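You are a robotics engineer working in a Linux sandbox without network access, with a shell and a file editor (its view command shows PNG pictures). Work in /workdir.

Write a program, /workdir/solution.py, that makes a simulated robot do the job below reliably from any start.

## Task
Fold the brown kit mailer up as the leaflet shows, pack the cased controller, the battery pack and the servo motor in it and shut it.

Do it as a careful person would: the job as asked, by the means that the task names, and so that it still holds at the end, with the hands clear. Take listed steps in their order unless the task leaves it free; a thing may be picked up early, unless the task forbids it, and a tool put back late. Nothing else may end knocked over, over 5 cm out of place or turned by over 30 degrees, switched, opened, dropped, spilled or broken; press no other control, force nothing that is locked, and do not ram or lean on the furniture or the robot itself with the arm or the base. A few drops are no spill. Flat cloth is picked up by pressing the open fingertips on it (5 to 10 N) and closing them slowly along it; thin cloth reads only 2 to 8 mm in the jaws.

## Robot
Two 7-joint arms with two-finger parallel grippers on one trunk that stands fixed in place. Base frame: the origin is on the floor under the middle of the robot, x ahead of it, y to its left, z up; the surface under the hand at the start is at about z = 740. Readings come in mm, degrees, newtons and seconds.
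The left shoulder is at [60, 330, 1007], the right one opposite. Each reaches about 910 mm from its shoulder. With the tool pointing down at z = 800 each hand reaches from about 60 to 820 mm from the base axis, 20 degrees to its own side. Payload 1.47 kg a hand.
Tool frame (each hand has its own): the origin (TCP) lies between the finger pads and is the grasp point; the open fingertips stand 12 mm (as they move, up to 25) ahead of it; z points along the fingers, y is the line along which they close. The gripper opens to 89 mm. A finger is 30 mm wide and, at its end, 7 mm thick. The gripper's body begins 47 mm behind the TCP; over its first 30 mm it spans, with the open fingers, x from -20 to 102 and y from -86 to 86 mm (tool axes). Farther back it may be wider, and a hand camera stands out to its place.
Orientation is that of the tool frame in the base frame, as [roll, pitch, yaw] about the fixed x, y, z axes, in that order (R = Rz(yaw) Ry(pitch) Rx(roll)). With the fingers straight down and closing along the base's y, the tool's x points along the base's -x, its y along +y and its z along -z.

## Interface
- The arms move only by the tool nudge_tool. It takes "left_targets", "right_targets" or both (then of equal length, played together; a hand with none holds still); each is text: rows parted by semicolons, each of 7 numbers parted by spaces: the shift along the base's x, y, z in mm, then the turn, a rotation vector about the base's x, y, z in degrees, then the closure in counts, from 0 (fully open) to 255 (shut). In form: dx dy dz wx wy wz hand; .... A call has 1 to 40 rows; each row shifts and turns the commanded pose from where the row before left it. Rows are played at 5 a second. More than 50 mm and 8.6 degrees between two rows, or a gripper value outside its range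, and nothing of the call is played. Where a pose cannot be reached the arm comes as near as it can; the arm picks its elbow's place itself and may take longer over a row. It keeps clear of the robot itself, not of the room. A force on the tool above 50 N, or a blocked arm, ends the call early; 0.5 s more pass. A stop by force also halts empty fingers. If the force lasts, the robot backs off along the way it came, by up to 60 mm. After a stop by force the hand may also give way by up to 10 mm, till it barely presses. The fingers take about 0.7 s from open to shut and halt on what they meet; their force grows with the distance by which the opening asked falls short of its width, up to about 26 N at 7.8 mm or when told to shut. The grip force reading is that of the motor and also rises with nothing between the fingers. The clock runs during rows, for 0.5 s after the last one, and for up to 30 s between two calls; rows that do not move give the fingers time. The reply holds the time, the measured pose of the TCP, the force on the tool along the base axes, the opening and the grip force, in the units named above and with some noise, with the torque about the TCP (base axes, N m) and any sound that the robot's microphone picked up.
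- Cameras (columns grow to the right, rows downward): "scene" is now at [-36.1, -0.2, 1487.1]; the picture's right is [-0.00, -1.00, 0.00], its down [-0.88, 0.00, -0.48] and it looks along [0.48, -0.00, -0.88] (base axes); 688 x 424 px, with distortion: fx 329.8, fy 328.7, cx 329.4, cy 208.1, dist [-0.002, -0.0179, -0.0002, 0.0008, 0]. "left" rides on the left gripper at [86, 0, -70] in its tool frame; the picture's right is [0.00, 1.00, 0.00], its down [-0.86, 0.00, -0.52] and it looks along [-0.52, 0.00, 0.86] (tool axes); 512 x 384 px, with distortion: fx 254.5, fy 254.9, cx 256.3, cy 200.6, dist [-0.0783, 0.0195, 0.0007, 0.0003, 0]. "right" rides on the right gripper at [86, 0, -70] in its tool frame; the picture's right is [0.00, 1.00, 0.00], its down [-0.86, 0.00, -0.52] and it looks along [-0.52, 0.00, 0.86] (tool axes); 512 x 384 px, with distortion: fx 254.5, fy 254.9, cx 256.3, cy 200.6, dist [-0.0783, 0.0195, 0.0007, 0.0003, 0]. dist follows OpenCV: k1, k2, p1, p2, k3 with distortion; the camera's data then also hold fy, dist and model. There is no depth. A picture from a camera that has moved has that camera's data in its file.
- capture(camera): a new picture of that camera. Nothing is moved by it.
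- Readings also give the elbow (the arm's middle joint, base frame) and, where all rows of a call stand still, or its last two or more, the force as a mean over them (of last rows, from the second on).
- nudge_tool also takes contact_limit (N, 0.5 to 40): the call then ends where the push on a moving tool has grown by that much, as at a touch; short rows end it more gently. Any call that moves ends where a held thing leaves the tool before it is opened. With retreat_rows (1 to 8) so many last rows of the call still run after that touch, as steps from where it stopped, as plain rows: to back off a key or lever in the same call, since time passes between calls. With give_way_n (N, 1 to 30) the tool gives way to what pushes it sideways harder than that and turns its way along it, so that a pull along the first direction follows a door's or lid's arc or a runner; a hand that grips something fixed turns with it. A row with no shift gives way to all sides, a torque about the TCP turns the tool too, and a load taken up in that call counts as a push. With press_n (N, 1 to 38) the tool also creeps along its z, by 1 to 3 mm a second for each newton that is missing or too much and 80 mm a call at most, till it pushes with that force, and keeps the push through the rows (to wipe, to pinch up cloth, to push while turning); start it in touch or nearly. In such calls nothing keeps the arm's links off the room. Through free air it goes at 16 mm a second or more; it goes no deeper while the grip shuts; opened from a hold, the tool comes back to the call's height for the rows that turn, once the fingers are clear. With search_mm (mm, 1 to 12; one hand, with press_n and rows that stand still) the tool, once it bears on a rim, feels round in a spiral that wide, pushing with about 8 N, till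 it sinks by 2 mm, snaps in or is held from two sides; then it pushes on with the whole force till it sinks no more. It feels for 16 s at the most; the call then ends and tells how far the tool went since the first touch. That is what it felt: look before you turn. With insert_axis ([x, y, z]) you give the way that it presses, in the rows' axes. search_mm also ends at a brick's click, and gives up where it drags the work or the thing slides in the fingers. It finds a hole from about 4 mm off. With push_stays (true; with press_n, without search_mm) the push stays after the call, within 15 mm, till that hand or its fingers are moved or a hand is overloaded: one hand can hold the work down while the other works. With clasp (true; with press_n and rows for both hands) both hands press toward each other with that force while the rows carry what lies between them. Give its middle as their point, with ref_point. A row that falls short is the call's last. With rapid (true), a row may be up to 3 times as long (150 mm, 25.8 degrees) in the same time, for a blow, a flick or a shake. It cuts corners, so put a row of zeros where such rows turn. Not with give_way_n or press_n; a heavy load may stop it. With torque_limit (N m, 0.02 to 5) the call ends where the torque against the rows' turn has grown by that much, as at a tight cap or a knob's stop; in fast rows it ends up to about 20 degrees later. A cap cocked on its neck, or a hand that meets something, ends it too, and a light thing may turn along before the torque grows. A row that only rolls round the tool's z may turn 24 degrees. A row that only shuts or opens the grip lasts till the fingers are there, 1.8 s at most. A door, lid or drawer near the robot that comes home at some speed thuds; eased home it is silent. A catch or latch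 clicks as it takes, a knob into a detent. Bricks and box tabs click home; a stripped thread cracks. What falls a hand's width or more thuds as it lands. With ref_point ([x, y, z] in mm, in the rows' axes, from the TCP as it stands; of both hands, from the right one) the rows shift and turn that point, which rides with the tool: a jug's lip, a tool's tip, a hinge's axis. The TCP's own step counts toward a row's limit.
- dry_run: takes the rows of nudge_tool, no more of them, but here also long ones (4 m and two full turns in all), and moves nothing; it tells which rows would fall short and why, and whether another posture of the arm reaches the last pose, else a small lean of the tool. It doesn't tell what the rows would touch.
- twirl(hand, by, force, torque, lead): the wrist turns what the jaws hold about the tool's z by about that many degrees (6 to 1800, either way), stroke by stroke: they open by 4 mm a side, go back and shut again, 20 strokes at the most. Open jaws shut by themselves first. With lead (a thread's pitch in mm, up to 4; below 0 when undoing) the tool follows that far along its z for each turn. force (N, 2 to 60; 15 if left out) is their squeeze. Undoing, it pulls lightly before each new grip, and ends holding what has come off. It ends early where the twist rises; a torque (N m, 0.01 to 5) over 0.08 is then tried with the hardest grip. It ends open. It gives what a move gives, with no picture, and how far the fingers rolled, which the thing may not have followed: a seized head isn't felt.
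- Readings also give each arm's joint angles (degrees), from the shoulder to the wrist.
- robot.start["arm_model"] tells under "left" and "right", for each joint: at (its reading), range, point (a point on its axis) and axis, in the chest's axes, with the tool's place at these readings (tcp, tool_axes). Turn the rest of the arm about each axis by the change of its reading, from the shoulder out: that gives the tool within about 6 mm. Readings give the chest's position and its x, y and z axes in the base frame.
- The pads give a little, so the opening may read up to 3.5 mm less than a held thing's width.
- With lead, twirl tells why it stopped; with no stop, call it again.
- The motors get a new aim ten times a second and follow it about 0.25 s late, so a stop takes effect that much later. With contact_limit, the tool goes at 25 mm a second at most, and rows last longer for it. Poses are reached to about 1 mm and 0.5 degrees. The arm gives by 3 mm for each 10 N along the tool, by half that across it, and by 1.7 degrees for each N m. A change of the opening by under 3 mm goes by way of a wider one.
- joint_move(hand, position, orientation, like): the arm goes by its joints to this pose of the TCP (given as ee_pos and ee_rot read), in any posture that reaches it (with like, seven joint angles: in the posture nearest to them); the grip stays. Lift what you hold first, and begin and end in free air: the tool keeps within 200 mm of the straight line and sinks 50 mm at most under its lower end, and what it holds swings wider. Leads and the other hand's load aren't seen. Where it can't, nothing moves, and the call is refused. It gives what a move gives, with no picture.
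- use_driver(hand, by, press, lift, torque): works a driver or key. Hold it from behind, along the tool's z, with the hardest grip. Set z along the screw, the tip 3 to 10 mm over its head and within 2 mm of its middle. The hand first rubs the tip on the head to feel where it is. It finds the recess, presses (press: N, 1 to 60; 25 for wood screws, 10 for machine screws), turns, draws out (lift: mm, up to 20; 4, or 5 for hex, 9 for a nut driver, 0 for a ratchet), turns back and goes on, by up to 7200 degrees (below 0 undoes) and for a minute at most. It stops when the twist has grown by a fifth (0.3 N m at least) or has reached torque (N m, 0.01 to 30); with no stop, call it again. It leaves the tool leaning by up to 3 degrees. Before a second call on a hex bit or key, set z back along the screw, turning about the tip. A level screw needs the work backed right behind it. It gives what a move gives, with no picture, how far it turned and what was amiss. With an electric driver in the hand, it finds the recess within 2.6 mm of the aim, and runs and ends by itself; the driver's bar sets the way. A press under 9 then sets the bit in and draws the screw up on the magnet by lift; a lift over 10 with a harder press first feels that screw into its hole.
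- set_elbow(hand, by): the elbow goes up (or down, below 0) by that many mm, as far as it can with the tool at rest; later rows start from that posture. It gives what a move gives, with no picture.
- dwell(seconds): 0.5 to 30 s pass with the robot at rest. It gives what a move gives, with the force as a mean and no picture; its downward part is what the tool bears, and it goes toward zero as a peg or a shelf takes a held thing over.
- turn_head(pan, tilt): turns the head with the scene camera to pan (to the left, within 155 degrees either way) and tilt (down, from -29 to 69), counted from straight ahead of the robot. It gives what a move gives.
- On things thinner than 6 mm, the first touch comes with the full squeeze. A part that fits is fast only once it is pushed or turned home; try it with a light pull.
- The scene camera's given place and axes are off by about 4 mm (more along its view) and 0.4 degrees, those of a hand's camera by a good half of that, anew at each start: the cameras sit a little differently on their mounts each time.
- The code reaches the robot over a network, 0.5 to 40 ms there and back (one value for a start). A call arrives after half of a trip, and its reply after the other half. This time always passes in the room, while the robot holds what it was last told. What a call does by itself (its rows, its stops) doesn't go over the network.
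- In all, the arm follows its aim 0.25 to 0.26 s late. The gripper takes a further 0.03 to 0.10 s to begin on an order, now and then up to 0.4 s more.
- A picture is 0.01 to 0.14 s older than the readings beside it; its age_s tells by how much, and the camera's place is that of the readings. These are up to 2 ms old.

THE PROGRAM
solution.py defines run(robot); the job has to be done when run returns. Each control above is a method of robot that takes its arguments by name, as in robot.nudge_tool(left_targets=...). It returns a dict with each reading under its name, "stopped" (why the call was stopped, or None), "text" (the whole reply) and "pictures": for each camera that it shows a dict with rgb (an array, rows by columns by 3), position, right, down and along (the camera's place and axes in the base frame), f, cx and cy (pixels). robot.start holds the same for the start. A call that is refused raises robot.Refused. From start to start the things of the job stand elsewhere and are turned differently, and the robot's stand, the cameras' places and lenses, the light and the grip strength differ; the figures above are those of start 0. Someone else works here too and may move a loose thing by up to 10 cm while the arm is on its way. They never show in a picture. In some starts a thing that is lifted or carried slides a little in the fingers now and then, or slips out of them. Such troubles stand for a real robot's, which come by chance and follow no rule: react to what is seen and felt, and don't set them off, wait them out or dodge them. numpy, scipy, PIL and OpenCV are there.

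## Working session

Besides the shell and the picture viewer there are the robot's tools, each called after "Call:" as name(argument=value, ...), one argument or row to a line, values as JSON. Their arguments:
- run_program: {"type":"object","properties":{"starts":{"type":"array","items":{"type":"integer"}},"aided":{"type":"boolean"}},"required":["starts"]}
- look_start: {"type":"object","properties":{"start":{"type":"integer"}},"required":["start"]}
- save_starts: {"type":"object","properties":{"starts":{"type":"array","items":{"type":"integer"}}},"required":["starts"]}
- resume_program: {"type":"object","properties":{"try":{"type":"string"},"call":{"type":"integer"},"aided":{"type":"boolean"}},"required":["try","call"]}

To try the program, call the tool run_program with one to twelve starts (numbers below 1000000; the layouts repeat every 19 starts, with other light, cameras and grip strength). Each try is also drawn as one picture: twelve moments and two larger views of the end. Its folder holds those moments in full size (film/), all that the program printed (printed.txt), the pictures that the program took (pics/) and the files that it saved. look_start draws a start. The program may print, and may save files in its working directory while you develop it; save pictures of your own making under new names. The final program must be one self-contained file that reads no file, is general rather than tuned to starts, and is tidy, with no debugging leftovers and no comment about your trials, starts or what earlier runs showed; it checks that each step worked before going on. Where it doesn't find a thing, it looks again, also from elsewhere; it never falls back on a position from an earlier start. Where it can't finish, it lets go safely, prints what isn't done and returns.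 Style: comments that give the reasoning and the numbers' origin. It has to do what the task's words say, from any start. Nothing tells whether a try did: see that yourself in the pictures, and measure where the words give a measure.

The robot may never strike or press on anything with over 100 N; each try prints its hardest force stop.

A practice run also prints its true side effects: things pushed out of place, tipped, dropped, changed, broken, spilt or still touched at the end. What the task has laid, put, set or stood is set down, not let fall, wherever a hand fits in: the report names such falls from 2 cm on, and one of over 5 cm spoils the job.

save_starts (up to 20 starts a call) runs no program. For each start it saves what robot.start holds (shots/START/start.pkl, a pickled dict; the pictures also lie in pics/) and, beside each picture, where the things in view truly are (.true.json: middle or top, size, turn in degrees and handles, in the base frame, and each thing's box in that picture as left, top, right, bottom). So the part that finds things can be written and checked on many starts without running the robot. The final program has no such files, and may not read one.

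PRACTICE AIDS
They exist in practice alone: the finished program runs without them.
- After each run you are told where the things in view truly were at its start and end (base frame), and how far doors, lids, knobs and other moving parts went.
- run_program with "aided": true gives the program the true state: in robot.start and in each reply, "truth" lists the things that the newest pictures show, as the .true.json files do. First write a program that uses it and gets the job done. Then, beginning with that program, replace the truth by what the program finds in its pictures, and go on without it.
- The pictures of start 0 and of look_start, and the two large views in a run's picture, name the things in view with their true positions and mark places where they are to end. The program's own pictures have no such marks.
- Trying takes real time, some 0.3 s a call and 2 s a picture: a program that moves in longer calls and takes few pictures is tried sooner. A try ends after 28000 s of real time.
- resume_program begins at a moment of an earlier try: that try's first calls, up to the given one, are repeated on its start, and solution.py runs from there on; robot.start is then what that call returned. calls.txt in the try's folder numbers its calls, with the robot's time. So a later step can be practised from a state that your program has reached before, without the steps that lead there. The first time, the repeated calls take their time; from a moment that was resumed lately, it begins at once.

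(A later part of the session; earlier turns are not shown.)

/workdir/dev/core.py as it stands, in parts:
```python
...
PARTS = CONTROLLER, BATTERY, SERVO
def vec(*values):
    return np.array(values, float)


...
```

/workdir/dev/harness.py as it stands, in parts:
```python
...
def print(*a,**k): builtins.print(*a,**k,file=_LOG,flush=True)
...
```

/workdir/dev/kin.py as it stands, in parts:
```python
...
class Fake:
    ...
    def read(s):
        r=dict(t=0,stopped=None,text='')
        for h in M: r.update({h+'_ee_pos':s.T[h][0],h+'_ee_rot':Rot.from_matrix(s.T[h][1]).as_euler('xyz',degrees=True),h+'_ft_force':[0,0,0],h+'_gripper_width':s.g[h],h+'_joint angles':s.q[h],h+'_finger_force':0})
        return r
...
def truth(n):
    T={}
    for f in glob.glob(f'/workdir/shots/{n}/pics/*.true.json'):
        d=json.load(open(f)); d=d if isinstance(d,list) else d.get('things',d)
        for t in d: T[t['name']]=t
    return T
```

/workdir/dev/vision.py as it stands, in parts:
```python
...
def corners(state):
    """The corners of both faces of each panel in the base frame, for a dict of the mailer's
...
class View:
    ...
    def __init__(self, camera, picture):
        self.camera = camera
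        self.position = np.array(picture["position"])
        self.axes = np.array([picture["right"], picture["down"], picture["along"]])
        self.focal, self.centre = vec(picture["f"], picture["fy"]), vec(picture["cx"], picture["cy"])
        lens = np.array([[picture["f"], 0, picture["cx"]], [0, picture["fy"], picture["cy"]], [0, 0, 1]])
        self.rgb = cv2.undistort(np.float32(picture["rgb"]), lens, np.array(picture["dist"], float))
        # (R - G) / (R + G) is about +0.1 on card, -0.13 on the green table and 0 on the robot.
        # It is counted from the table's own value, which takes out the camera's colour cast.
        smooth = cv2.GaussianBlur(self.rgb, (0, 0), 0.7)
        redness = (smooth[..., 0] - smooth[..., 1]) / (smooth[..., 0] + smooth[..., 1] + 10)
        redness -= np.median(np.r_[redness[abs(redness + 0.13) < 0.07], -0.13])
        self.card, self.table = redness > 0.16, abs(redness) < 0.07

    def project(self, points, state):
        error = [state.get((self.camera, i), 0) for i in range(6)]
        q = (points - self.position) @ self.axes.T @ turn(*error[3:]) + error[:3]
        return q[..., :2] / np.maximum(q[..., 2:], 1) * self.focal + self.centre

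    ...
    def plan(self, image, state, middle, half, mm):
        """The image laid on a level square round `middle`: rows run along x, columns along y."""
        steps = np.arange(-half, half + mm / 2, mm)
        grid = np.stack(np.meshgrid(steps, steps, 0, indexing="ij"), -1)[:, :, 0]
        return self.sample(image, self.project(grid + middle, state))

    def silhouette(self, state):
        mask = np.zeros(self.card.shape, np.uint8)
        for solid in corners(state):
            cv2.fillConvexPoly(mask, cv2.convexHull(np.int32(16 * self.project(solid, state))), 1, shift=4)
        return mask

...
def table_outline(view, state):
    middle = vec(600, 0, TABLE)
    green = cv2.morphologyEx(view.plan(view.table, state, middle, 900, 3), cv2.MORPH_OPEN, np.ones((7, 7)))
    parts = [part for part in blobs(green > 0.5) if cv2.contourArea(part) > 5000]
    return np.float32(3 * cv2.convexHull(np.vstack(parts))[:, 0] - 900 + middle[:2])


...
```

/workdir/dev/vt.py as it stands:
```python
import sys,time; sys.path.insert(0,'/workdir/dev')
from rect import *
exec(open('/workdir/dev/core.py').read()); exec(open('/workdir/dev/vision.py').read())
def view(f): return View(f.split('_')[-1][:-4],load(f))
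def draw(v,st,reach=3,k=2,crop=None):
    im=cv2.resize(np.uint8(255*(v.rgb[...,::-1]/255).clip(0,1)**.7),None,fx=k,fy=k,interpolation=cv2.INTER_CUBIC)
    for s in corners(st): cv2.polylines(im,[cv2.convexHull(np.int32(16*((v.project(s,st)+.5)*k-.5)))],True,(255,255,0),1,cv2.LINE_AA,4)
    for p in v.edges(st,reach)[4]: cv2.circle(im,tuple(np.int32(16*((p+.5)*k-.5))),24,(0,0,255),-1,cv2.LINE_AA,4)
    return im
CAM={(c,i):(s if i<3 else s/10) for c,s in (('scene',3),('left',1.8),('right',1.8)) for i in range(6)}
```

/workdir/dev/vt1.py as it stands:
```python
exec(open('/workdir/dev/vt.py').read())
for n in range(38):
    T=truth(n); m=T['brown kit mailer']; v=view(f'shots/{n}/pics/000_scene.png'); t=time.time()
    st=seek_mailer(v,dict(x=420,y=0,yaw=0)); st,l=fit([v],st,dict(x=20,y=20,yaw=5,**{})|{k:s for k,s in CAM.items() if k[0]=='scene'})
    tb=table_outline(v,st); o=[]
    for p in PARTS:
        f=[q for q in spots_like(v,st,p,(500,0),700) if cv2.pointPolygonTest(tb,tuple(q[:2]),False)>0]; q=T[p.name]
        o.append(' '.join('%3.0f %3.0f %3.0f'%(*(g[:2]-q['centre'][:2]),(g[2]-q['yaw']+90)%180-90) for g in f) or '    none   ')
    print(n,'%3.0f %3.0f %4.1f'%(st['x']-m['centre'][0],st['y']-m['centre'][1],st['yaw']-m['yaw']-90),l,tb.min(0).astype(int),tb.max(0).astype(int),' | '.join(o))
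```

View /workdir/shots/30/pics/000_scene.png

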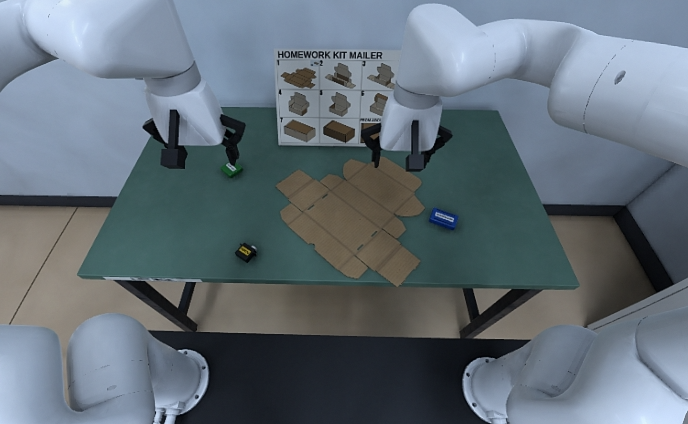

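```bash
cd /workdir; cat dev/rect.py; cat dev/mont.py; cat runs/049*/log.txt | cut -c1-200; python3 dev/mont.py /tmp/m.png 4 0.55 $(for i in $(seq 0 18); do echo shots/$i/pics/000_scene.png; done)
```

```text
import sys; sys.path.insert(0,'/workdir/dev')
from kin import *; import cv2
def load(f):
    p=json.load(open(f[:-4]+'.json')); p['rgb']=cv2.imread(f)[...,::-1]; return p
def proj(p,P):
    P=P-p['position']; z=P@p['along']; x=P@p['right']/z; y=P@p['down']/z; r=x*x+y*y; k=p['dist']
    g=1+k[0]*r+k[1]*r*r
    u=(x*g+2*k[2]*x*y+k[3]*(r+2*x*x))*p['f']+p['cx']; v=(y*g+k[2]*(r+2*y*y)+2*k[3]*x*y)*p['fy']+p['cy']
    return np.where(z>0,u,-9),v
def rect(p,x,y,yaw,X,Y,s=2,z=742.5):
    xs=np.arange(X[1],X[0],-1/s); ys=np.arange(Y[1],Y[0],-1/s)
    P=np.stack([*np.meshgrid(xs,ys,indexing='ij'),np.zeros((len(xs),len(ys)))],-1)@Rot.from_rotvec([0,0,yaw],degrees=True).as_matrix().T+[x,y,z]
    u,v=proj(p,P); return cv2.remap(np.ascontiguousarray(p['rgb'][...,::-1]),u.astype('f4'),v.astype('f4'),cv2.INTER_CUBIC)
#!/usr/bin/env python3
# usage: mont.py out cols scale files...   (hand pictures are turned by 180 deg)
import cv2,numpy as np,sys,os
out,cols,sc=sys.argv[1],int(sys.argv[2]),float(sys.argv[3]); ims=[]
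for f in sys.argv[4:]:
    a=cv2.imread(f)
    if 'left' in os.path.basename(f) or 'right' in os.path.basename(f): a=a[::-1,::-1]
    a=cv2.resize(a,None,fx=sc,fy=sc,interpolation=cv2.INTER_CUBIC if sc>1 else cv2.INTER_AREA)
    a=(255*(a/255.)**0.75).astype('uint8')
    cv2.putText(a,os.path.basename(f)[:-4],(3,14),0,0.5,(0,255,255),1); ims.append(a)
H=max(a.shape[0] for a in ims); W=max(a.shape[1] for a in ims)
ims=[cv2.copyMakeBorder(a,0,H-a.shape[0],0,W-a.shape[1],0) for a in ims]
while len(ims)%cols: ims.append(ims[0]*0)
cv2.imwrite(out,np.vstack([np.hstack(ims[i:i+cols]) for i in range(0,len(ims),cols)]))
260 snap scene F=90 B=91 lid=-1 tk=39 lbe=90 lo=90 lt=81 li=98 rt=84 lw=90 rw=89 box(450 -6 741 y-1 t0)
261 t518 rise l(-57 63 111) F(-0.8 -0.7 0.6)  
262 t525 shut r(69 -1 52) F(0.2 -0.5 -0.6) ro=90 ri=96 
263 t528 shut l(59 -2 205) F(-0.4 0.1 0.1) lid=1 tk=41 
264 snap left B=91 lid=1 tk=41 lbe=90 lt=81 li=98 ro=90 rt=84 ri=96 lw=90 rw=89 box(450 -6 741 y-1 t0)
265 snap scene B=91 lid=1 tk=41 lbe=90 lt=81 li=98 ro=90 rt=84 ri=96 lw=90 rw=89 box(450 -6 741 y-1 t0)
266 t529 shut r(62 0 54) F(-0.1 -1.2 -0.5) tk=40 box(447 -6 741 y-2 t0) 
267 t532 trace l(43 0 193) F(0.1 -0.2 1.8) lid=7 tk=49 box(446 -6 741 y-2 t0) 
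268 t533 trace l(33 -0 182) F(-0.2 -1.0 3.6) lid=12 tk=64 
269 t534 trace l(19 0 167) F(-1.4 0.4 5.5) lid=18 tk=79 
270 t536 trace l(3 -1 148) F(-2.5 1.4 5.0) lid=29 tk=99 box(448 -7 741 y-2 t0) 
271 t538 trace l(-8 -1 133) F(-3.0 -0.7 4.7) lid=38 tk=107 box(448 -7 741 y-1 t0) 
272 t539 trace l(-16 -1 122) F(-3.1 -0.8 4.5) lid=43 tk=113 
0.7130326618372749
273 t541 trace l(-18 -0 116) F(-2.9 0.3 3.7) lid=46 tk=115 
274 t542 trace l(-23 -1 101) F(-2.6 1.0 4.0) lid=52 
275 t544 trace l(-26 -1 92) F(-4.4 1.3 6.0) lid=59 tk=112 
276 t545 trace l(-32 -1 85) F(1.4 -0.7 3.2) w46.6 lid=66 tk=106 box(447 -7 741 y-1 t0) stopped in row 4 (left hand): the held thing left the tool; the comman
277 snap left F=90 B=91 lid=66 tk=106 rfe=90 lt=81 ro=90 rt=84 ri=96 lw=90 rw=89 box(447 -7 741 y-1 t0)
278 snap scene F=90 B=91 lid=66 tk=106 lfe=90 rfe=90 lt=81 li=98 ro=90 rt=84 ri=96 lw=90 rw=89 box(447 -7 741 y-1 t0)
279 t547 trace l(-47 1 81) F(0.9 -0.2 2.1) lid=72 tk=103 box(440 -5 741 y-1 t0) 
280 t548 trace l(-52 -0 72) F(0.7 -0.2 2.7) w53.7 lid=83 tk=96 box(438 -6 741 y-1 t0) 
281 t550 trace l(-53 -0 69) F(-0.0 0.0 3.1) w53.1 lid=88 tk=92 
282 t551 trace l(-53 -0 66) F(0.1 0.5 2.5) w53.1 lid=91 tk=89 
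283 t555 shut l(-53 -0 66) F(-0.1 0.1 2.2) w53.1  
284 snap left F=89 B=91 lid=91 tk=89 lfe=90 rfe=90 lo=90 lt=81 li=98 rt=84 ri=96 lw=90 rw=89 box(438 -6 741 y-1 t0)
285 snap scene F=89 B=91 lid=91 tk=89 lfe=90 rfe=90 lo=90 lt=81 li=98 rt=84 ri=96 lw=90 rw=89 box(438 -6 741 y-1 t0)
286 t557 trace l(-52 1 70) F(0.0 -0.2 -0.2) w53.1  
287 t558 trace l(-53 -1 79) F(-0.1 0.1 0.2) w53.1  
288 t561 trace l(-55 -0 104) F(0.1 -0.1 0.3) w53.1  
289 t569 shut r(96 1 55) F(0.0 0.2 0.1)  
290 snap left F=89 B=91 lid=91 tk=89 lfe=90 lo=90 lt=81 li=98 ro=90 rt=84 ri=96 lw=90 rw=89 box(438 -6 741 y-1 t0)
291 snap scene F=89 B=91 lid=91 tk=89 lfe=90 lo=90 lt=81 li=98 ro=90 rt=84 ri=96 lw=90 rw=89 box(438 -6 741 y-1 t0)
```

View /tmp/m.png

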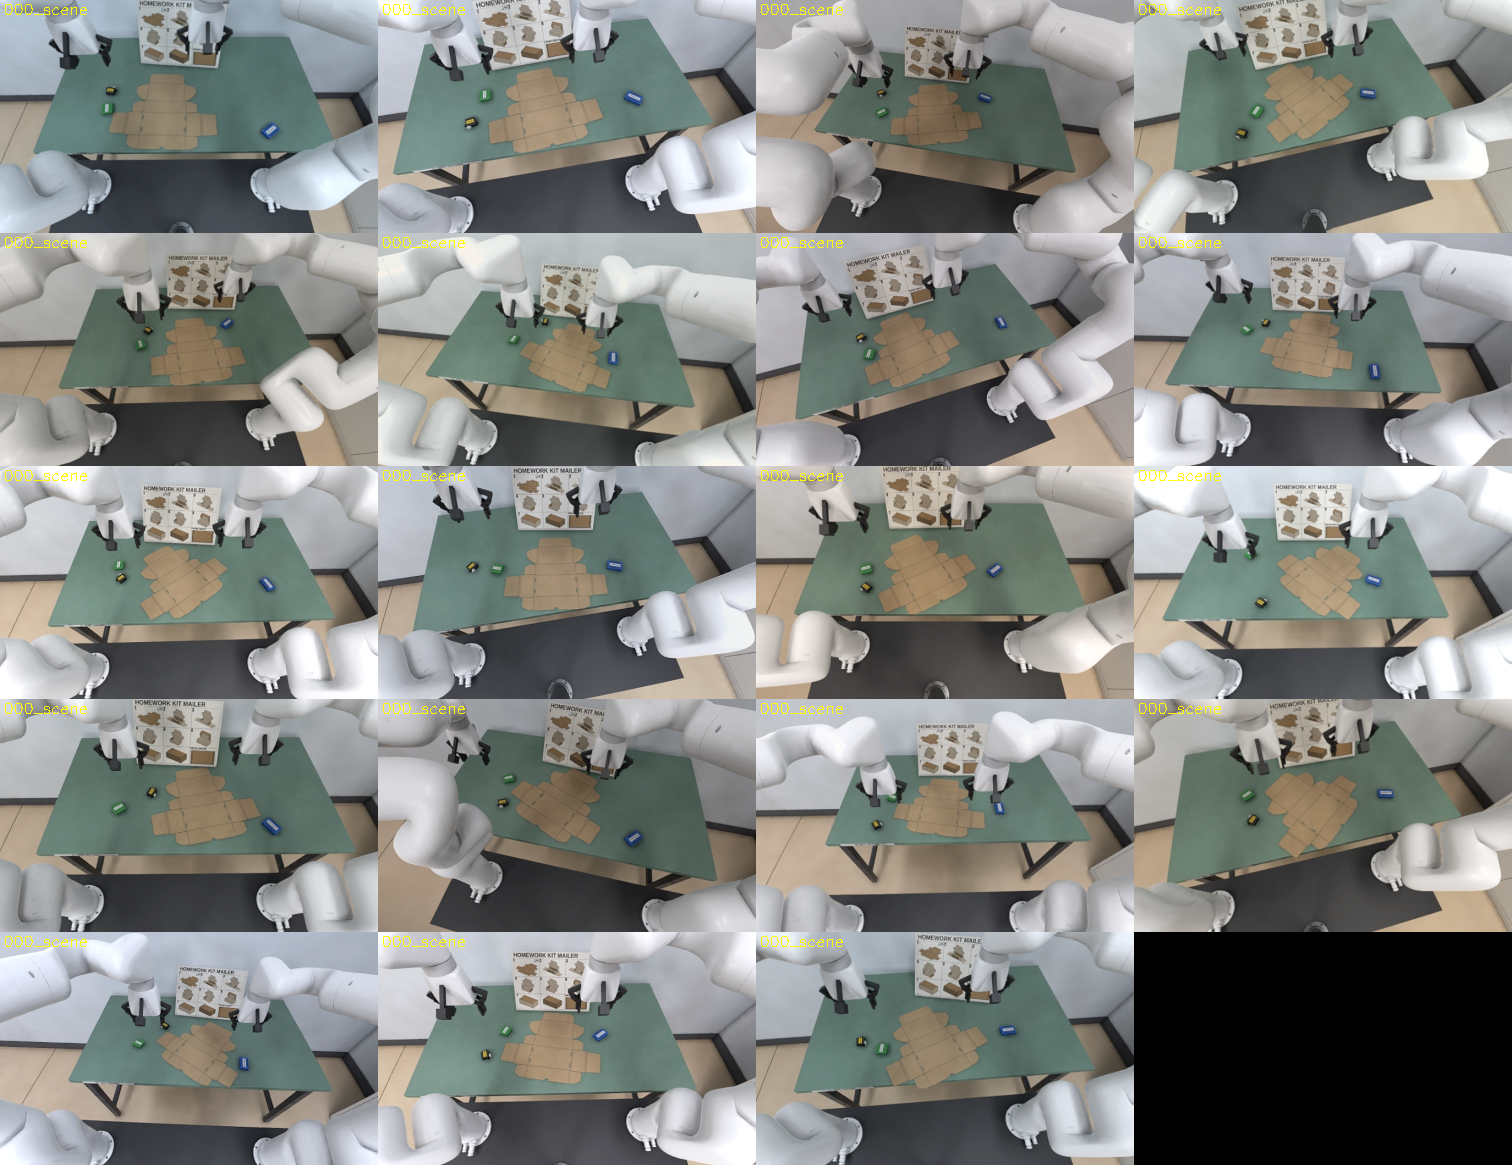

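```bash
cd /workdir; cat > /tmp/c.py <<'E'
exec(open('/workdir/dev/vt.py').read())
import itertools
rows=[]
for n in range(38):
    T=truth(n); m=T['brown kit mailer']; st=dict(x=m['centre'][0],y=m['centre'][1],yaw=m['yaw']+90); o=[]
    for c in ('scene','left','right'):
        v=view(f'shots/{n}/pics/000_{c}.png'); s=v.silhouette(st)
        ring=cv2.dilate(s,np.ones((31,31)))-cv2.dilate(s,np.ones((9,9))); ins=cv2.erode(s,np.ones((7,7)))
        R,G,B=np.moveaxis(cv2.GaussianBlur(v.rgb,(0,0),.7),2,0)
        red=(R-G)/(R+G+10); gr=(2*G-R-B)/(2*G+R+B+20)
        if ins.sum()<200: o.append(' '*23); continue
        o.append('%5.2f %5.2f %5.2f %5.2f'%(np.median(red[ring>0]),np.median(gr[ring>0]),np.median(red[ins>0]),np.median(gr[ins>0])))
    print('%2d'%n,' | '.join(o))
E
python3 /tmp/c.py
```

```text
 0 -0.17  0.09  0.06  0.02 | -0.15  0.09  0.08  0.01 | -0.13  0.08  0.09  0.01
 1 -0.13  0.08  0.08  0.01 | -0.13  0.08  0.09  0.01 | -0.09  0.07  0.12 -0.01
 2 -0.11  0.09  0.12  0.00 | -0.11  0.08  0.10  0.01 | -0.11  0.08  0.10  0.01
 3 -0.13  0.10  0.09  0.02 | -0.12  0.08  0.10  0.01 | -0.17  0.10  0.05  0.03
 4 -0.12  0.10  0.11  0.02 | -0.14  0.10  0.09  0.02 | -0.11  0.10  0.11  0.01
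 5 -0.14  0.10  0.09  0.02 | -0.15  0.09  0.07  0.02 | -0.16  0.10  0.06  0.03
 6 -0.11  0.08  0.11  0.00 | -0.10  0.08  0.11  0.00 | -0.11  0.08  0.11  0.00
 7 -0.12  0.08  0.10  0.01 | -0.10  0.07  0.11 -0.00 | -0.11  0.08  0.11  0.00
 8 -0.12  0.09  0.10  0.01 | -0.12  0.09  0.09  0.02 | -0.14  0.09  0.08  0.02
 9 -0.13  0.08  0.09  0.01 | -0.11  0.08  0.11  0.00 | -0.14  0.08  0.08  0.01
10 -0.10  0.09  0.12  0.01 | -0.10  0.09  0.12  0.01 | -0.14  0.10  0.07  0.03
11 -0.13  0.09  0.09  0.01 | -0.15  0.09  0.07  0.02 | -0.08  0.08  0.14 -0.01
12 -0.13  0.09  0.09  0.01 | -0.14  0.09  0.08  0.02 | -0.14  0.09  0.08  0.02
13 -0.12  0.09  0.11  0.01 | -0.11  0.09  0.11  0.01 | -0.12  0.09  0.10  0.01
14 -0.12  0.09  0.10  0.01 | -0.12  0.09  0.10  0.01 | -0.10  0.08  0.12  0.00
15 -0.11  0.10  0.11  0.01 | -0.11  0.10  0.11  0.02 | -0.09  0.09  0.12  0.01
16 -0.14  0.08  0.08  0.01 | -0.13  0.08  0.09  0.01 | -0.12  0.08  0.10  0.01
17 -0.12  0.08  0.10  0.00 | -0.12  0.08  0.09  0.00 | -0.12  0.08  0.10  0.01
18 -0.14  0.09  0.08  0.02 | -0.13  0.08  0.09  0.01 | -0.13  0.09  0.09  0.02
19 -0.14  0.10  0.08  0.03 | -0.13  0.09  0.09  0.02 | -0.15  0.10  0.07  0.03
20 -0.10  0.09  0.12  0.01 | -0.11  0.10  0.10  0.02 | -0.11  0.10  0.10  0.02
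21 -0.13  0.08  0.09  0.01 | -0.12  0.08  0.09  0.01 | -0.13  0.08  0.09  0.01
22 -0.14  0.10  0.08  0.02 | -0.12  0.09  0.09  0.02 | -0.14  0.10  0.08  0.02
23 -0.14  0.10  0.08  0.02 | -0.14  0.09  0.08  0.01 | -0.14  0.09  0.09  0.02
24 -0.12  0.08  0.10  0.01 | -0.12  0.08  0.10  0.01 | -0.11  0.08  0.10  0.01
25 -0.14  0.09  0.08  0.02 | -0.14  0.09  0.08  0.02 | -0.15  0.09  0.07  0.02
26 -0.11  0.10  0.11  0.01 | -0.12  0.10  0.10  0.02 | -0.14  0.11  0.08  0.03
27 -0.13  0.08  0.09  0.01 | -0.16  0.09  0.06  0.02 | -0.13  0.08  0.10  0.01
28 -0.15  0.10  0.07  0.02 | -0.15  0.10  0.07  0.02 | -0.13  0.10  0.09  0.02
29 -0.15  0.09  0.07  0.02 | -0.14  0.09  0.09  0.01 | -0.13  0.09  0.09  0.01
30 -0.18  0.08  0.05  0.02 | -0.14  0.08  0.08  0.01 | -0.17  0.08  0.06  0.01
31 -0.14  0.08  0.09  0.01 | -0.12  0.08  0.10  0.00 | -0.12  0.08  0.10  0.00
32 -0.13  0.10  0.09  0.02 | -0.12  0.09  0.09  0.02 | -0.12  0.09  0.10  0.01
33 -0.13  0.09  0.10  0.01 | -0.14  0.09  0.08  0.02 | -0.11  0.09  0.11  0.01
34 -0.12  0.09  0.10  0.01 | -0.12  0.08  0.10  0.00 | -0.14  0.09  0.08  0.02
35 -0.10  0.08  0.11  0.00 | -0.16  0.09  0.06  0.03 | -0.12  0.08  0.10  0.01
36 -0.14  0.10  0.08  0.02 | -0.15  0.09  0.07  0.03 | -0.16  0.09  0.06  0.03
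37 -0.14  0.09  0.09  0.02 | -0.14  0.09  0.08  0.02 | -0.13  0.08  0.09  0.01
```

```bash
cd /workdir; python3 - <<'E'
import re
s=open('dev/vision.py').read()
old=s[s.index("        # (R - G) / (R + G) is about"):s.index("    def project(")]
new='''        # In any light, greenness is 0.07 to 0.11 on the table and under 0.03 on card, wall and robot.
        # Redness is 0.22 higher on card than on the table, whose own value tells the colour cast.
        red, green, blue = np.moveaxis(cv2.GaussianBlur(self.rgb, (0, 0), 0.7) + 5, 2, 0)
        greenness = cv2.blur((2 * green - red - blue) / (2 * green + red + blue), (3, 3))
        redness = (red - green) / (red + green)
        redness -= np.median(np.r_[redness[abs(greenness - 0.09) < 0.03], -0.13])
        self.card, self.table = redness > 0.16, (abs(redness) < 0.07) & (greenness > 0.04)

'''
s=s.replace(old,new); open('dev/vision.py','w').write(s)
E
python3 dev/vt1.py; python3 - <<'E'
exec(open('/workdir/dev/vt.py').read())
print([k for k in truth(0) if 'mailer' not in k])
for n in range(19):
    T=truth(n); m=T['brown kit mailer']; st=dict(x=m['centre'][0],y=m['centre'][1],yaw=m['yaw']+90)
    L=[t for k,t in T.items() if 'leaf' in k]
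    print(n,'%d %d %d'%tuple(st.values()),'maxx %d'%np.vstack(corners(st))[:,0].max(),[(np.int32(t.get('centre',t.get('top'))),t['size'],t['yaw']) for t in L],[np.int32(T[p.name]['centre'][:2]) for p in PARTS])
E
```

```text
0  -8   2  0.3 1325 [ 180 -666] [906 627]  -6   2   1 |  -9   2   0 | -13   1  -2
1  -2  -2 -0.4 1320 [ 234 -723] [957 570]  -3  -3   0 |  -2  -4   0 |   1  -3   2
2  -7  -3  0.0 1310 [ 276 -570] [1002  723]  -9  -3   1 |  -6  -5   2 |  -5  -3   2
3   2   5  0.0 1330 [ 192 -762] [912 531]   4   5   0 |   1   3   0 |   3   1   0
4   5  -2  0.9 1240 [ 243 -717] [972 573]   6   0  -0 |   4  -2   2 |  -0   0   5
5  -8   1 -0.1 1275 [ 279 -567] [1005  729]  -7   3   5 |  -9   1   0 | -10   0   4
6   1  -6  0.0 1315 [ 240 -774] [963 519]   5  -6  -0 |  -1  -6   0 |   1  -5   3
7   1  -2  0.1 1235 [ 234 -570] [963 723]   0  -1   2 |   2  -3  -1 |  -0  -5   2
8   1   2 -0.5 1355 [ 237 -714] [960 579]   1   3  -0 |   3   1   3 |  -1   0  -4
9  -2  -4 -0.2 1260 [ 186 -720] [906 573]  -3  -3   0 |  -1  -4   0 |   0  -3   0
10  -6   4  0.1 1315 [ 183 -663] [906 630]  -5   5   1 |  -7   4  -1 |  -5   2  -1
11   2   1 -0.1 1310 [ 285 -615] [1014  678]   0   3   1 |     none    |   0   1   5
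12  -4   0 -0.1 1300 [ 231 -717] [960 579]  -4   0  -0 |  -2  -0  -0 |  -2   2   0
13   0  -2 -0.5 1250 [ 234 -567] [960 732]  -1  -1  -1 |   1  -2  -3 |   3  -0   3
14   0  -3 -0.4 1270 [ 378 -768] [1110  522]  -1  -1   3 | -23  -3  18 |  -1  -3  -1
15  -3  -5 -0.1 1275 [ 186 -774] [906 516]  -4  -5   0 |  -2  -8   1 |  -3  -9   0
16  -2  -0  0.4 1270 [ 330 -714] [1056  576]  -0  -0   1 |  -3   0   0 |  -1  -0  -5
17  -7  -4  0.6 1250 [ 180 -621] [903 672]  -7  -3   1 |  -8  -4   0 |  -9  -2   0
18  -9   2  0.8 1170 [ 228 -717] [957 579]  -5   3   2 | -10   1   6 | -12   3   1
19  -0   7  0.4 1330 [ 192 -657] [912 633]   2   9   0 |  -2   6   0 |  -4   6   0
20  -6   0 -0.1 1330 [ 231 -714] [957 579]  -5   1  -1 |  -6   0   0 |  -4   1  -2
21  -4  -9  0.2 1300 [ 282 -579] [1005  714]  -4  -9   1 |  -4 -11  -1 |  -4  -9  -3
22  -6   7  0.2 1325 [ 183 -759] [909 537]  -3   7  -1 |  -8   6   0 |  -6   4   3
23  -3   4  0.6 1245 [ 234 -711] [960 585]  -3   5  -1 |  -2   5  -0 |  -5   6   2
24  -5  -4 -0.8 1330 [ 279 -570] [1002  720]  -7  -3  -1 |  -3  -6   2 |  -7  -9   4
25  -6   4 -0.5 1295 [ 228 -762] [945 531]  -9   5  -1 |  -5   3   0 |  -3   4  -2
26  -6  -3 -0.0 1220 [ 231 -573] [954 723]  -8  -2  -1 |  -5  -4  -1 |  -6  -6  -2
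27  -2   5 -0.2 1340 [ 237 -711] [960 579]   0   6   1 |  -3   4  -2 |  -5   2   0
28  -4   1  0.1 1290 [ 189 -717] [909 579]  -3   1   1 |  -5   1   0 |  -5   2   0
29   1   1 -0.3 1340 [ 189 -666] [912 627]  -1   2   1 |   1  -1   1 |   2  -2  -3
30 -12  -6  0.0 1250 [ 273 -624] [996 669] -12  -6  -2 | -13  -9   2 | -13  -4  -2
31  -8   4 -0.0 1255 [ 228 -714] [954 582]  -8   3  -1 |  -5   3  -2 |  -5   6   0
32  -5  -7 -0.6 1270 [ 231 -576] [957 720]  -5  -7  -1 |  -4  -7  -1 |  -1  -5   3
33  -4   3 -0.3 1185 [ 378 -762] [1104  531]  -3   4  -2 |  -5   3  -1 |  -6   4  -1
34   1  -8  0.0 1290 [ 192 -777] [912 516]   1  -6  -0 |   2 -10  -0 |   1 -11  -1
35  -6  -1  0.5 1230 [ 330 -720] [1056  573]  -4  -1   0 |  -9  -1   0 |     none   
36  -2   4  0.1 1270 [ 183 -612] [912 684]  -4   4  -0 |  -1   3  -1 |  -1   6  -2
37  -2  -4 -0.1 1180 [ 228 -720] [957 573]  -4  -2  -3 |   1  -5  -0 |   0  -3   1
['cased controller', 'battery pack', 'servo motor']
0 328 77 -2 maxx 618 [] [array([ 285, -394], dtype=int32), array([404, 343], dtype=int32), array([507, 344], dtype=int32)]
1 374 -22 5 maxx 667 [] [array([ 415, -422], dtype=int32), array([544, 235], dtype=int32), array([409, 290], dtype=int32)]
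2 444 98 15 maxx 740 [] [array([ 663, -156], dtype=int32), array([457, 410], dtype=int32), array([593, 462], dtype=int32)]
3 382 -105 28 maxx 670 [] [array([ 378, -387], dtype=int32), array([405, 164], dtype=int32), array([304, 238], dtype=int32)]
4 370 -93 6 maxx 664 [] [array([ 609, -283], dtype=int32), array([473, 210], dtype=int32), array([570, 176], dtype=int32)]
5 448 43 -17 maxx 743 [] [array([ 507, -214], dtype=int32), array([567, 345], dtype=int32), array([730, 190], dtype=int32)]
6 390 -20 11 maxx 686 [] [array([ 445, -531], dtype=int32), array([462, 192], dtype=int32), array([574, 224], dtype=int32)]
7 438 65 -11 maxx 734 [] [array([ 336, -272], dtype=int32), array([576, 412], dtype=int32), array([629, 313], dtype=int32)]
8 436 -46 36 maxx 713 [] [array([ 428, -451], dtype=int32), array([569, 313], dtype=int32), array([482, 287], dtype=int32)]
9 327 -52 -8 maxx 622 [] [array([ 381, -355], dtype=int32), array([459, 218], dtype=int32), array([489, 339], dtype=int32)]
10 358 37 29 maxx 645 [] [array([ 415, -284], dtype=int32), array([422, 346], dtype=int32), array([318, 326], dtype=int32)]
11 482 -14 -43 maxx 744 [] [array([ 489, -306], dtype=int32), array([672, 344], dtype=int32), array([369, 240], dtype=int32)]
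12 418 -117 11 maxx 714 [] [array([ 359, -392], dtype=int32), array([457, 275], dtype=int32), array([543, 129], dtype=int32)]
13 431 148 -24 maxx 722 [] [array([ 354, -233], dtype=int32), array([567, 425], dtype=int32), array([406, 395], dtype=int32)]
14 554 -21 -9 maxx 849 [] [array([ 591, -350], dtype=int32), array([684, 242], dtype=int32), array([494, 297], dtype=int32)]
15 368 -137 39 maxx 639 [] [array([ 388, -467], dtype=int32), array([537, 191], dtype=int32), array([393, 175], dtype=int32)]
16 516 -49 -36 maxx 793 [] [array([ 474, -307], dtype=int32), array([588, 271], dtype=int32), array([736, 134], dtype=int32)]
17 372 33 -10 maxx 668 [] [array([ 495, -227], dtype=int32), array([534, 271], dtype=int32), array([388, 348], dtype=int32)]
18 375 -40 23 maxx 667 [] [array([ 472, -384], dtype=int32), array([417, 220], dtype=int32), array([465, 320], dtype=int32)]
```

```bash
cd /workdir; python3 - <<'E'
exec(open('/workdir/dev/vt.py').read())
ims=[]
for n in range(19):
    T=truth(n); m=T['brown kit mailer']; st=dict(x=m['centre'][0],y=m['centre'][1],yaw=m['yaw']+90)
    v=view(f'shots/{n}/pics/000_scene.png')
    im=np.uint8(v.plan(v.rgb,st,vec(600,0,740),600,4))[...,::-1].copy()
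    for x in range(200,1101,100): cv2.line(im,(140,x//4),(160,x//4),(0,0,255) if x!=700 else (255,0,0))
    im=np.ascontiguousarray(im[::-1,::-1][25:270]); cv2.putText(im,str(n),(3,14),0,.5,(0,255,255)); ims.append(im)
    free=v.plan(np.float32(v.table)+cv2.dilate(v.silhouette(st),np.ones((11,11))),st,vec(st['x']+300,st['y'],740),300,3)>.5
    share=free[:,70:130].mean(1); far=st['x']+3*np.argmax(share<.3)
    print(n,'maxx %d far %d edge %d'%(np.vstack(corners(st))[:,0].max(),far,table_outline(v,st)[:,0].min()))
ims.append(ims[0]*0)
cv2.imwrite('/tmp/m.png',np.vstack([np.hstack(ims[i:i+5]) for i in range(0,20,5)]))
E
```

```text
0 maxx 618 far 694 edge 189
1 maxx 667 far 725 edge 237
2 maxx 740 far 774 edge 279
3 maxx 670 far 688 edge 189
4 maxx 664 far 745 edge 243
5 maxx 743 far 802 edge 282
6 maxx 686 far 720 edge 237
7 maxx 734 far 762 edge 240
8 maxx 713 far 742 edge 240
9 maxx 622 far 693 edge 192
10 maxx 645 far 700 edge 186
11 maxx 744 far 779 edge 276
12 maxx 714 far 739 edge 234
13 maxx 722 far 749 edge 237
14 maxx 849 far 884 edge 381
15 maxx 639 far 683 edge 189
16 maxx 793 far 849 edge 333
17 maxx 668 far 696 edge 180
18 maxx 667 far 732 edge 228
```

View /tmp/m.png

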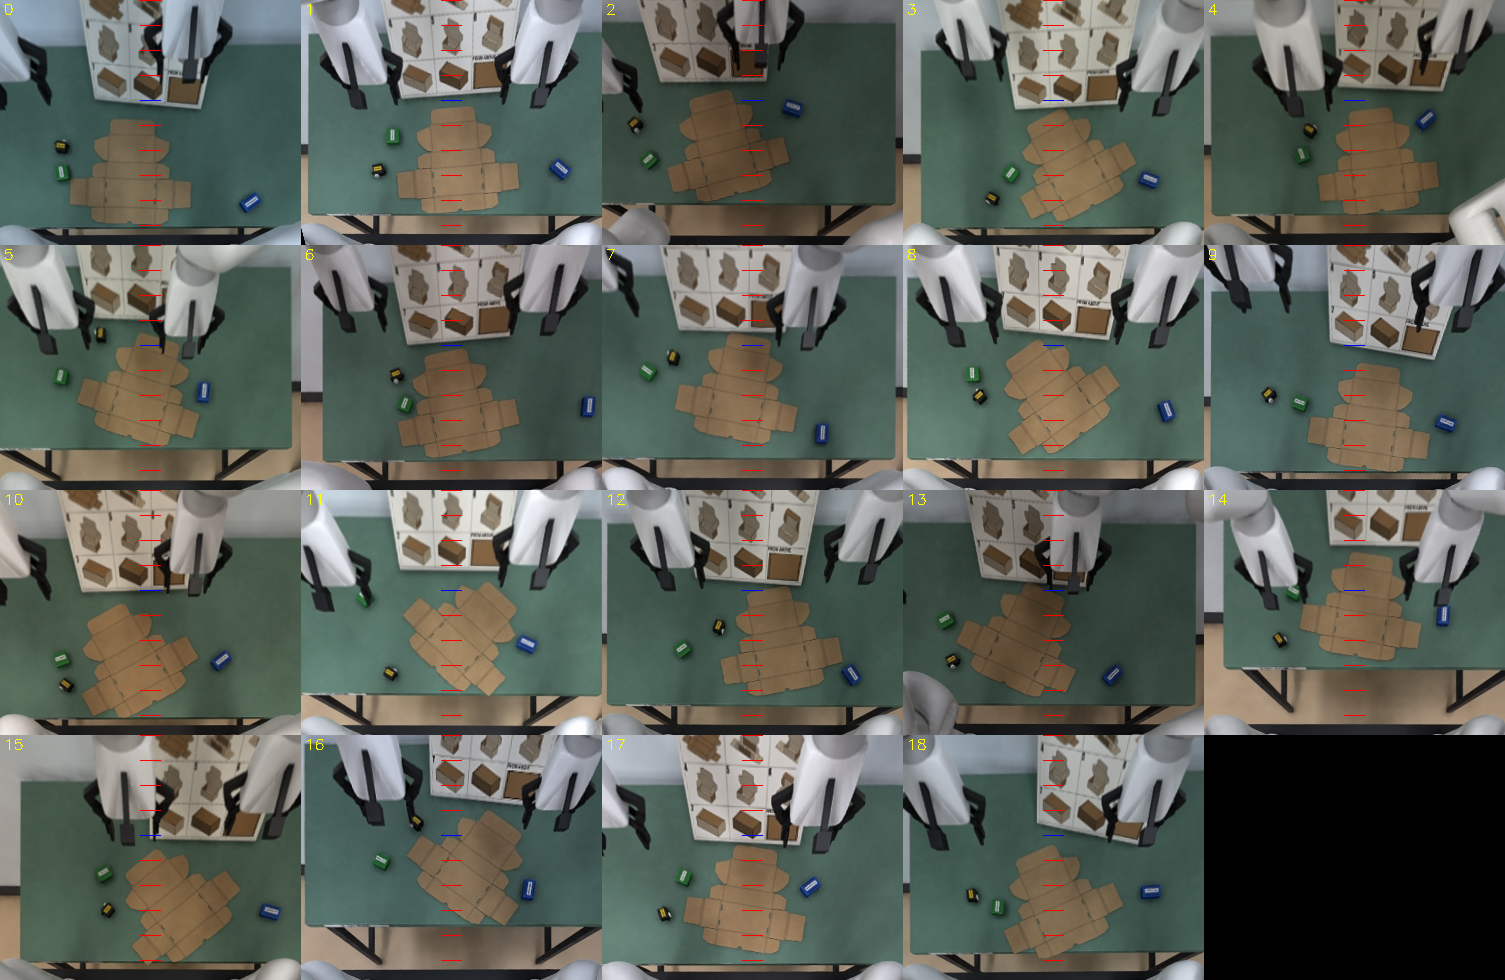

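```bash
cd /workdir
cp dev/stages.py dev/stages_v2.py; cp dev/core.py dev/core_v2.py; cp dev/vision.py dev/vision_v1.py; cp dev/harness.py dev/harness_v1.py
python3 - <<'E'
exec(open('/workdir/dev/vt.py').read())
print(sorted({(truth(n)['brown kit mailer']['centre'][2],truth(n)['brown kit mailer']['tilt']) for n in range(38)}))
print(truth(0)['servo motor']); print(truth(0)['brown kit mailer lid'])
E
grep -v snap runs/034*/log.txt | cut -c1-150 | head -50; grep -v snap runs/028*/log.txt | cut -c1-150| head -40; grep -v snap runs/031*/log.txt | cut -c1-150| head -45
```

```text
[(741.0, 0)]
{'name': 'servo motor', 'centre': [507.0, 344.0, 750.0], 'size': [54.0, 43.0, 20.0], 'yaw': -96.0, 'tilt': 0, 'foot_top_z': [740.0, 760.0], 'box': [283, 172, 314, 199]}
{'name': 'brown kit mailer lid', 'centre': [504.0, 71.0, 741.0], 'moves': 'turns', 'axis': [-0.03, -1.0, 0.0], 'pivot': [449.0, 73.0, 741.0], 'now': -0.0, 'shut_open': [90.0, 0.0], 'box': [91, 153, 201, 210]}
68 t173 pinch_fron l(-60 70 25) F(-0.7 0.9 0.0) rfe=-7 
69 t174 pinch_fron l(-59 70 26) F(0.2 -0.2 -0.6) w2.8 F=90 B=80 box(341 20 742 y0 t0) 
71 t176 slide l(-57 68 26) F(0.1 0.1 -0.6) w2.8 B=78 box(430 18 742 y0 t0) 
72 t177 slide l(-56 68 25) F(-0.6 0.1 0.8) w2.8 B=77 box(450 -2 742 y0 t0) 
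73 t180 ears r(62 -183 22) F(-0.1 -0.2 0.6)  
76 t182 trace r(61 -148 19) F(-0.2 0.2 0.4)  
77 t184 trace r(32 -146 18) F(1.5 -0.9 -0.1) rbe=13 box(448 -2 742 y-1 t0) 
78 t185 trace r(6 -133 19) F(1.2 -0.4 -0.2) rbe=61 box(449 -2 742 y0 t0) 
79 t187 trace r(1 -114 16) F(0.3 -3.6 0.0) rbe=90 box(451 0 742 y1 t0) 
80 t188 trace r(1 -92 15) F(-0.2 -0.4 0.6) B=80 rbe=127 rw=0 box(450 -1 742 y0 t0) 
81 t190 trace r(1 -65 14) F(-0.4 -0.3 0.4) B=78 rbe=146 
82 t193 ears r(1 -65 14) F(-0.6 -0.1 0.4)  
83 t197 ears r(-83 -185 20) F(-0.1 0.7 0.5) B=76 rbe=83 
86 t205 ears r(-18 -66 21) F(0.6 -0.1 -0.1) lid=0 rfe=149 box(450 -2 742 y0 t0) 
87 t208 ears r(-29 -160 90) F(-0.7 -0.3 0.7) rfe=83 box(450 -1 742 y0 t0) 
90 t210 unpinch l(-58 68 107) F(-0.3 0.1 0.0) F=86 box(450 -1 741 y0 t0) 
91 t212 pinch_fron r(-58 -71 25) F(-0.5 -0.1 0.3)  
92 t213 pinch_fron r(-58 -70 25) F(0.5 -0.2 0.2) w2.6 F=90 box(448 -2 742 y0 t0) 
94 t215 ears l(60 176 20) F(0.3 -0.1 0.3)  
97 t217 trace l(61 145 17) F(-0.2 -0.4 -0.0) box(449 -2 742 y0 t0) 
98 t219 trace l(30 145 18) F(1.5 0.7 -0.4) B=86 lbe=18 box(448 -1 742 y0 t0) 
99 t221 trace l(3 131 18) F(1.3 0.5 -0.3) B=88 lbe=65 box(448 -2 742 y0 t0) 
100 t222 trace l(-2 110 16) F(0.3 1.8 -0.0) lbe=96 box(449 -3 742 y-1 t0) 
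101 t224 trace l(-1 88 16) F(-0.3 0.6 0.8) B=81 lbe=127 box(449 -2 742 y0 t0) 
102 t225 trace l(-2 63 15) F(-0.4 0.3 0.5) B=78 lbe=143 
103 t228 ears l(-2 63 15) F(-0.4 0.1 0.2) B=76 
104 t233 ears l(-87 182 19) F(0.5 -0.1 -0.4) B=75 lbe=81 
107 t240 ears l(-20 63 21) F(0.5 0.2 0.0) lfe=152 box(448 -2 742 y0 t0) 
108 t244 ears l(-31 156 87) F(-0.8 0.3 0.3) lfe=85 box(449 -2 742 y0 t0) 
111 t252 side_wall l(-2 207 117) F(-0.2 0.4 -0.5)  
112 t254 catch_edge l(-2 210 4) F(-0.4 -0.1 0.0)  
113 t255 catch_edge l(-1 209 2) F(-0.5 0.0 2.0)  
114 t258 catch_edge l(-1 206 2) F(0.7 5.3 2.6) box(449 -4 742 y0 t0) 
115 t259 side_wall l(-1 204 2) F(0.4 7.1 2.1) box(448 -5 742 y0 t0) 
118 t263 lift_edge l(-1 200 35) F(0.4 3.6 0.7) lo=7 lt=8 li=7 box(449 -4 742 y0 t0) 
119 t266 lift_edge l(-2 169 77) F(-0.0 0.1 -0.1) lo=0 lt=-1 li=-1 box(449 -2 742 y0 t0) 
120 t268 trace l(-2 160 87) F(-0.4 0.5 0.3)  
121 t270 trace l(-1 147 98) F(-0.0 -0.4 0.1)  
122 t271 trace l(-1 127 107) F(0.1 0.0 -0.1)  
123 t273 trace l(-1 105 113) F(-0.1 -0.3 0.1)  
124 t275 trace l(-1 83 115) F(-0.2 -0.1 -0.1)  
125 t276 trace l(-1 59 112) F(-0.2 -0.3 -0.1)  
128 t278 trace l(1 71 104) F(0.1 0.2 -0.1)  
129 t280 trace l(-0 60 96) F(0.1 -0.3 0.1)  
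130 t281 trace l(0 58 85) F(-0.0 0.0 0.0)  
131 t282 trace l(-1 58 71) F(0.2 -0.1 -0.2)  
3 t12 front_wall r(79 -120 220) F(0.0 0.0 1.1) l(-90 161 220) F(-0.9 0.4 -0.6) box(438 65 741 y-11 t0) 
4 t14 hold_down r(82 20 9) F(0.2 1.2 0.3)  
5 t17 hold_down r(82 22 7) F(-3.5 -5.9 21.2) w72.3 box(439 66 742 y-11 t0) 
6 t20 catch_edge l(-95 26 5) F(0.0 0.0 0.1)  
7 t22 catch_edge l(-95 26 2) F(0.0 0.3 1.3)  
8 t24 catch_edge l(-90 26 2) F(-3.9 -0.3 3.2) w61.2  
9 t28 lift_edge l(-84 28 33) F(-9.2 1.8 0.7) w61.6 F=5 B=8 lo=1 box(442 66 750 y-11 t9) 
10 t32 lift_edge l(-63 27 89) F(-7.7 1.9 2.5) w61.6 F=8 B=26 box(448 65 767 y-11 t27) 
11 t36 front_wall l(-63 27 89) F(-8.1 2.2 2.8) w61.6  
12 t39 front_wall l(-129 26 9) F(-0.5 -0.8 -0.1) F=0 B=6 box(442 66 747 y-11 t6) 
13 t41 front_wall l(-129 26 7) F(-7.3 -1.6 0.7) F=-1 
14 t45 lift_edge l(-122 27 42) F(-7.5 -0.3 1.4) F=2 B=17 lo=2 box(445 66 758 y-11 t17) 
15 t49 lift_edge l(-92 27 100) F(-5.1 0.5 2.0) F=6 B=36 box(453 64 775 y-11 t36) 
16 t52 front_wall l(-91 27 100) F(-5.4 0.5 2.3)  
17 t54 trace l(-81 25 97) F(-3.8 -0.8 1.6) B=41 box(456 64 779 y-11 t41) 
18 t55 trace l(-69 25 98) F(-3.4 -0.3 0.9) F=5 B=45 box(459 63 782 y-11 t46) 
19 t57 trace l(-49 25 92) F(-5.0 1.1 5.5) F=43 B=37 box(454 64 776 y-11 t37) 
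20 t60 trace l(-51 25 56) F(-7.8 -1.1 4.4) F=86 B=21 box(446 66 762 y-11 t21) 
21 t62 front_wall l(-30 25 33) F(-11.4 0.5 6.2) F=139 B=7 lfe=-5 rfe=-5 box(443 66 749 y-11 t7) 
22 t70 front_wall l(-25 26 21) F(-13.6 0.1 6.9) F=146 B=-0 lfe=-22 rfe=-22 lo=1 box(444 67 741 y-11 t0) 
23 t76 front_wall l(-91 26 122) F(0.6 0.3 0.0) F=86 B=6 lfe=-7 box(444 67 747 y-11 t6) 
24 t79 let_go r(115 20 84) F(-0.3 -0.3 0.6) B=6 rfe=-7 box(441 65 748 y-11 t6) 
26 t85 back_wall r(244 -128 60) F(-0.1 0.3 -1.1) l(-10 10 123) F(-0.1 -0.1 0.9)  
27 t87 hold_down l(-9 10 10) F(1.2 0.7 0.1) box(441 65 744 y-11 t3) 
28 t90 hold_down l(-7 8 5) F(-5.6 1.5 16.4) w82.3 box(443 64 741 y-11 t0) 
29 t92 back_wall r(254 -88 5) F(-0.0 0.6 1.8) B=7 box(444 64 741 y-10 t0) stopped in row 11 (left hand): the force on the tool passed its limit 
({hand: path}, step, rest, **options)
           ~~~~~~~~~~~~~~^^^^^^^^^^^^^^^^^^^^^^^^^^^^^^^^^^^^^
  File "solution.py", line 283, in _move_both
    try: return _mb(s,paths,*a,**k)
                ~~~^^^^^^^^^^^^^^^^
  File "solution.py", line 149, in move_both
    raise Trouble(stopped or "a pose is out of reach")
<run_path>.Trouble: stopped in row 11 (left hand): the force on the tool passed its limit at 50 N (the readings are from after the stop); the commande

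32 t98 back_wall r(241 -107 6) F(-0.3 0.0 0.3) box(345 20 742 y0 t0) 
33 t101 back_wall r(230 -109 7) F(2.4 -0.5 0.3) B=9 box(343 20 741 y0 t0) 
34 t105 lift_edge r(220 -109 41) F(3.8 -0.9 1.1) B=19 lid=2 rw=2 box(342 20 742 y0 t0) 
35 t109 lift_edge r(195 -108 86) F(3.6 -1.2 1.0) F=90 B=34 lid=7 
36 t110 trace r(169 -109 108) F(3.2 -0.9 1.6) B=44 lid=10 
37 t112 trace r(138 -108 124) F(2.7 -1.1 1.9) F=96 B=52 lid=9 tk=-1 rw=3 box(342 20 747 y0 t5) 
38 t113 trace r(105 -109 134) F(2.3 -2.0 1.4) F=97 B=63 tk=-4 rw=4 box(342 20 748 y0 t7) 
39 t115 trace r(71 -109 137) F(3.3 -2.1 1.4) F=95 B=83 lid=1 tk=-10 rw=7 box(342 20 746 y0 t5) 
40 t116 trace r(34 -109 131) F(0.9 0.3 0.6) B=96 lid=5 tk=-1 rw=4 box(343 20 747 y-1 t5) 
41 t118 trace r(20 -109 129) F(6.5 -2.7 3.4) B=104 lid=-2 tk=-8 rw=14 box(342 20 747 y-1 t6) 
42 t121 back_wall r(263 -108 118) F(0.0 -0.1 -0.7) F=90 B=45 lid=1 tk=1 rw=1 box(344 21 742 y0 t0) 
43 t122 unpinch l(-56 -16 96) F(-0.4 0.3 0.0) F=86 box(344 21 741 y0 t0) 
44 t125 back_wall l(-3 209 108) F(0.5 0.8 0.3) r(265 -37 118) F(-0.1 -0.1 0.4)  
45 t126 hold_down l(-2 210 5) F(0.3 0.1 0.0)  
46 t129 hold_down l(-1 210 3) F(-4.3 0.8 17.8) w82.7 box(344 21 742 y0 t0) 
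48 t131 trace r(213 -37 153) F(0.2 0.0 0.2) B=52 
49 t132 trace r(179 -37 178) F(0.1 -0.1 0.1) B=61 lid=2 
50 t134 trace r(124 -29 199) F(0.2 0.0 0.0) B=74 lid=4 
51 t136 trace r(64 -21 206) F(0.7 -0.3 -0.2) B=88 lid=5 
52 t138 trace r(10 1 197) F(0.7 -0.4 -0.1) B=102 lid=6 
53 t140 trace r(-34 20 164) F(0.7 0.1 0.3) B=117 
54 t142 trace r(-28 22 107) F(0.5 -0.4 0.7) B=128 box(345 21 742 y0 t0) 
55 t143 trace r(-8 21 70) F(0.7 0.5 2.1) B=135 lid=5 
56 t145 trace r(11 22 48) F(1.2 0.5 6.0) B=138 lid=4 lbe=-5 box(345 21 741 y0 t0) 
57 t146 trace r(18 22 40) F(1.7 0.7 7.8) B=140 lid=2 lbe=-8 
58 t154 back_wall r(17 22 39) F(1.3 1.6 6.3) lbe=-10 
59 t156 trace r(-0 22 74) F(0.4 -0.3 0.7) B=131 lbe=-1 box(343 20 742 y0 t0) 
60 t158 trace r(-17 20 127) F(0.1 0.0 0.3) B=121 lid=3 
61 t160 trace r(-27 21 194) F(0.0 -0.1 0.2) B=114 
62 t162 trace r(26 22 211) F(0.1 0.2 -0.1) B=100 
63 t164 trace r(82 22 214) F(0.4 0.0 -0.2) B=86 lid=2 
64 t165 trace r(128 21 203) F(0.1 -0.2 -0.1) B=82 
65 t168 back_wall r(57 -219 249) F(0.8 0.1 0.3)  
66 t170 let_go l(-1 216 96) F(0.1 -0.1 -0.3) box(343 20 741 y0 t0) 
```

```bash
cd /workdir; ls runs/043*/pics | grep png | tr '\n' ' '; grep snap runs/043*/log.txt | cut -c1-20 | tr '\n' ' '
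```

```text
227_scene.png 230_right.png 234_right.png 239_right.png 243_right.png 247_left.png 252_left.png 256_left.png 260_left.png 265_left.png 269_left.png 273_scene.png 276_scene.png 285_left.png 286_scene.png 288_left.png 289_scene.png 295_scene.png 304_right.png 305_scene.png 307_right.png 308_scene.png 310_right.png 311_scene.png 317_scene.png 178 snap scene lid=1 181 snap right F=90  185 snap right F=90  189 snap right F=90  193 snap right F=90  197 snap left F=90 B 201 snap left F=90 B 205 snap left F=90 B 209 snap left F=90 l 213 snap left F=90 B 217 snap left F=90 B 221 snap scene tk=1  224 snap scene F=90  233 snap left F=90 B 234 snap scene F=90  236 snap left F=90 B 237 snap scene F=90  243 snap scene F=90  252 snap right F=90  253 snap scene F=90  255 snap right F=90  256 snap scene F=90  258 snap right F=90  259 snap scene F=90  265 snap scene F=90  
```

```bash
cd /workdir; ls runs/043*/pics | head -5; python3 dev/mont.py /tmp/m.png 3 0.9 runs/043*/pics/{230_right,234_right,243_right,247_left,260_left,269_left}.png
```

```text
227_scene.json
227_scene.png
230_right.json
230_right.png
234_right.json
```

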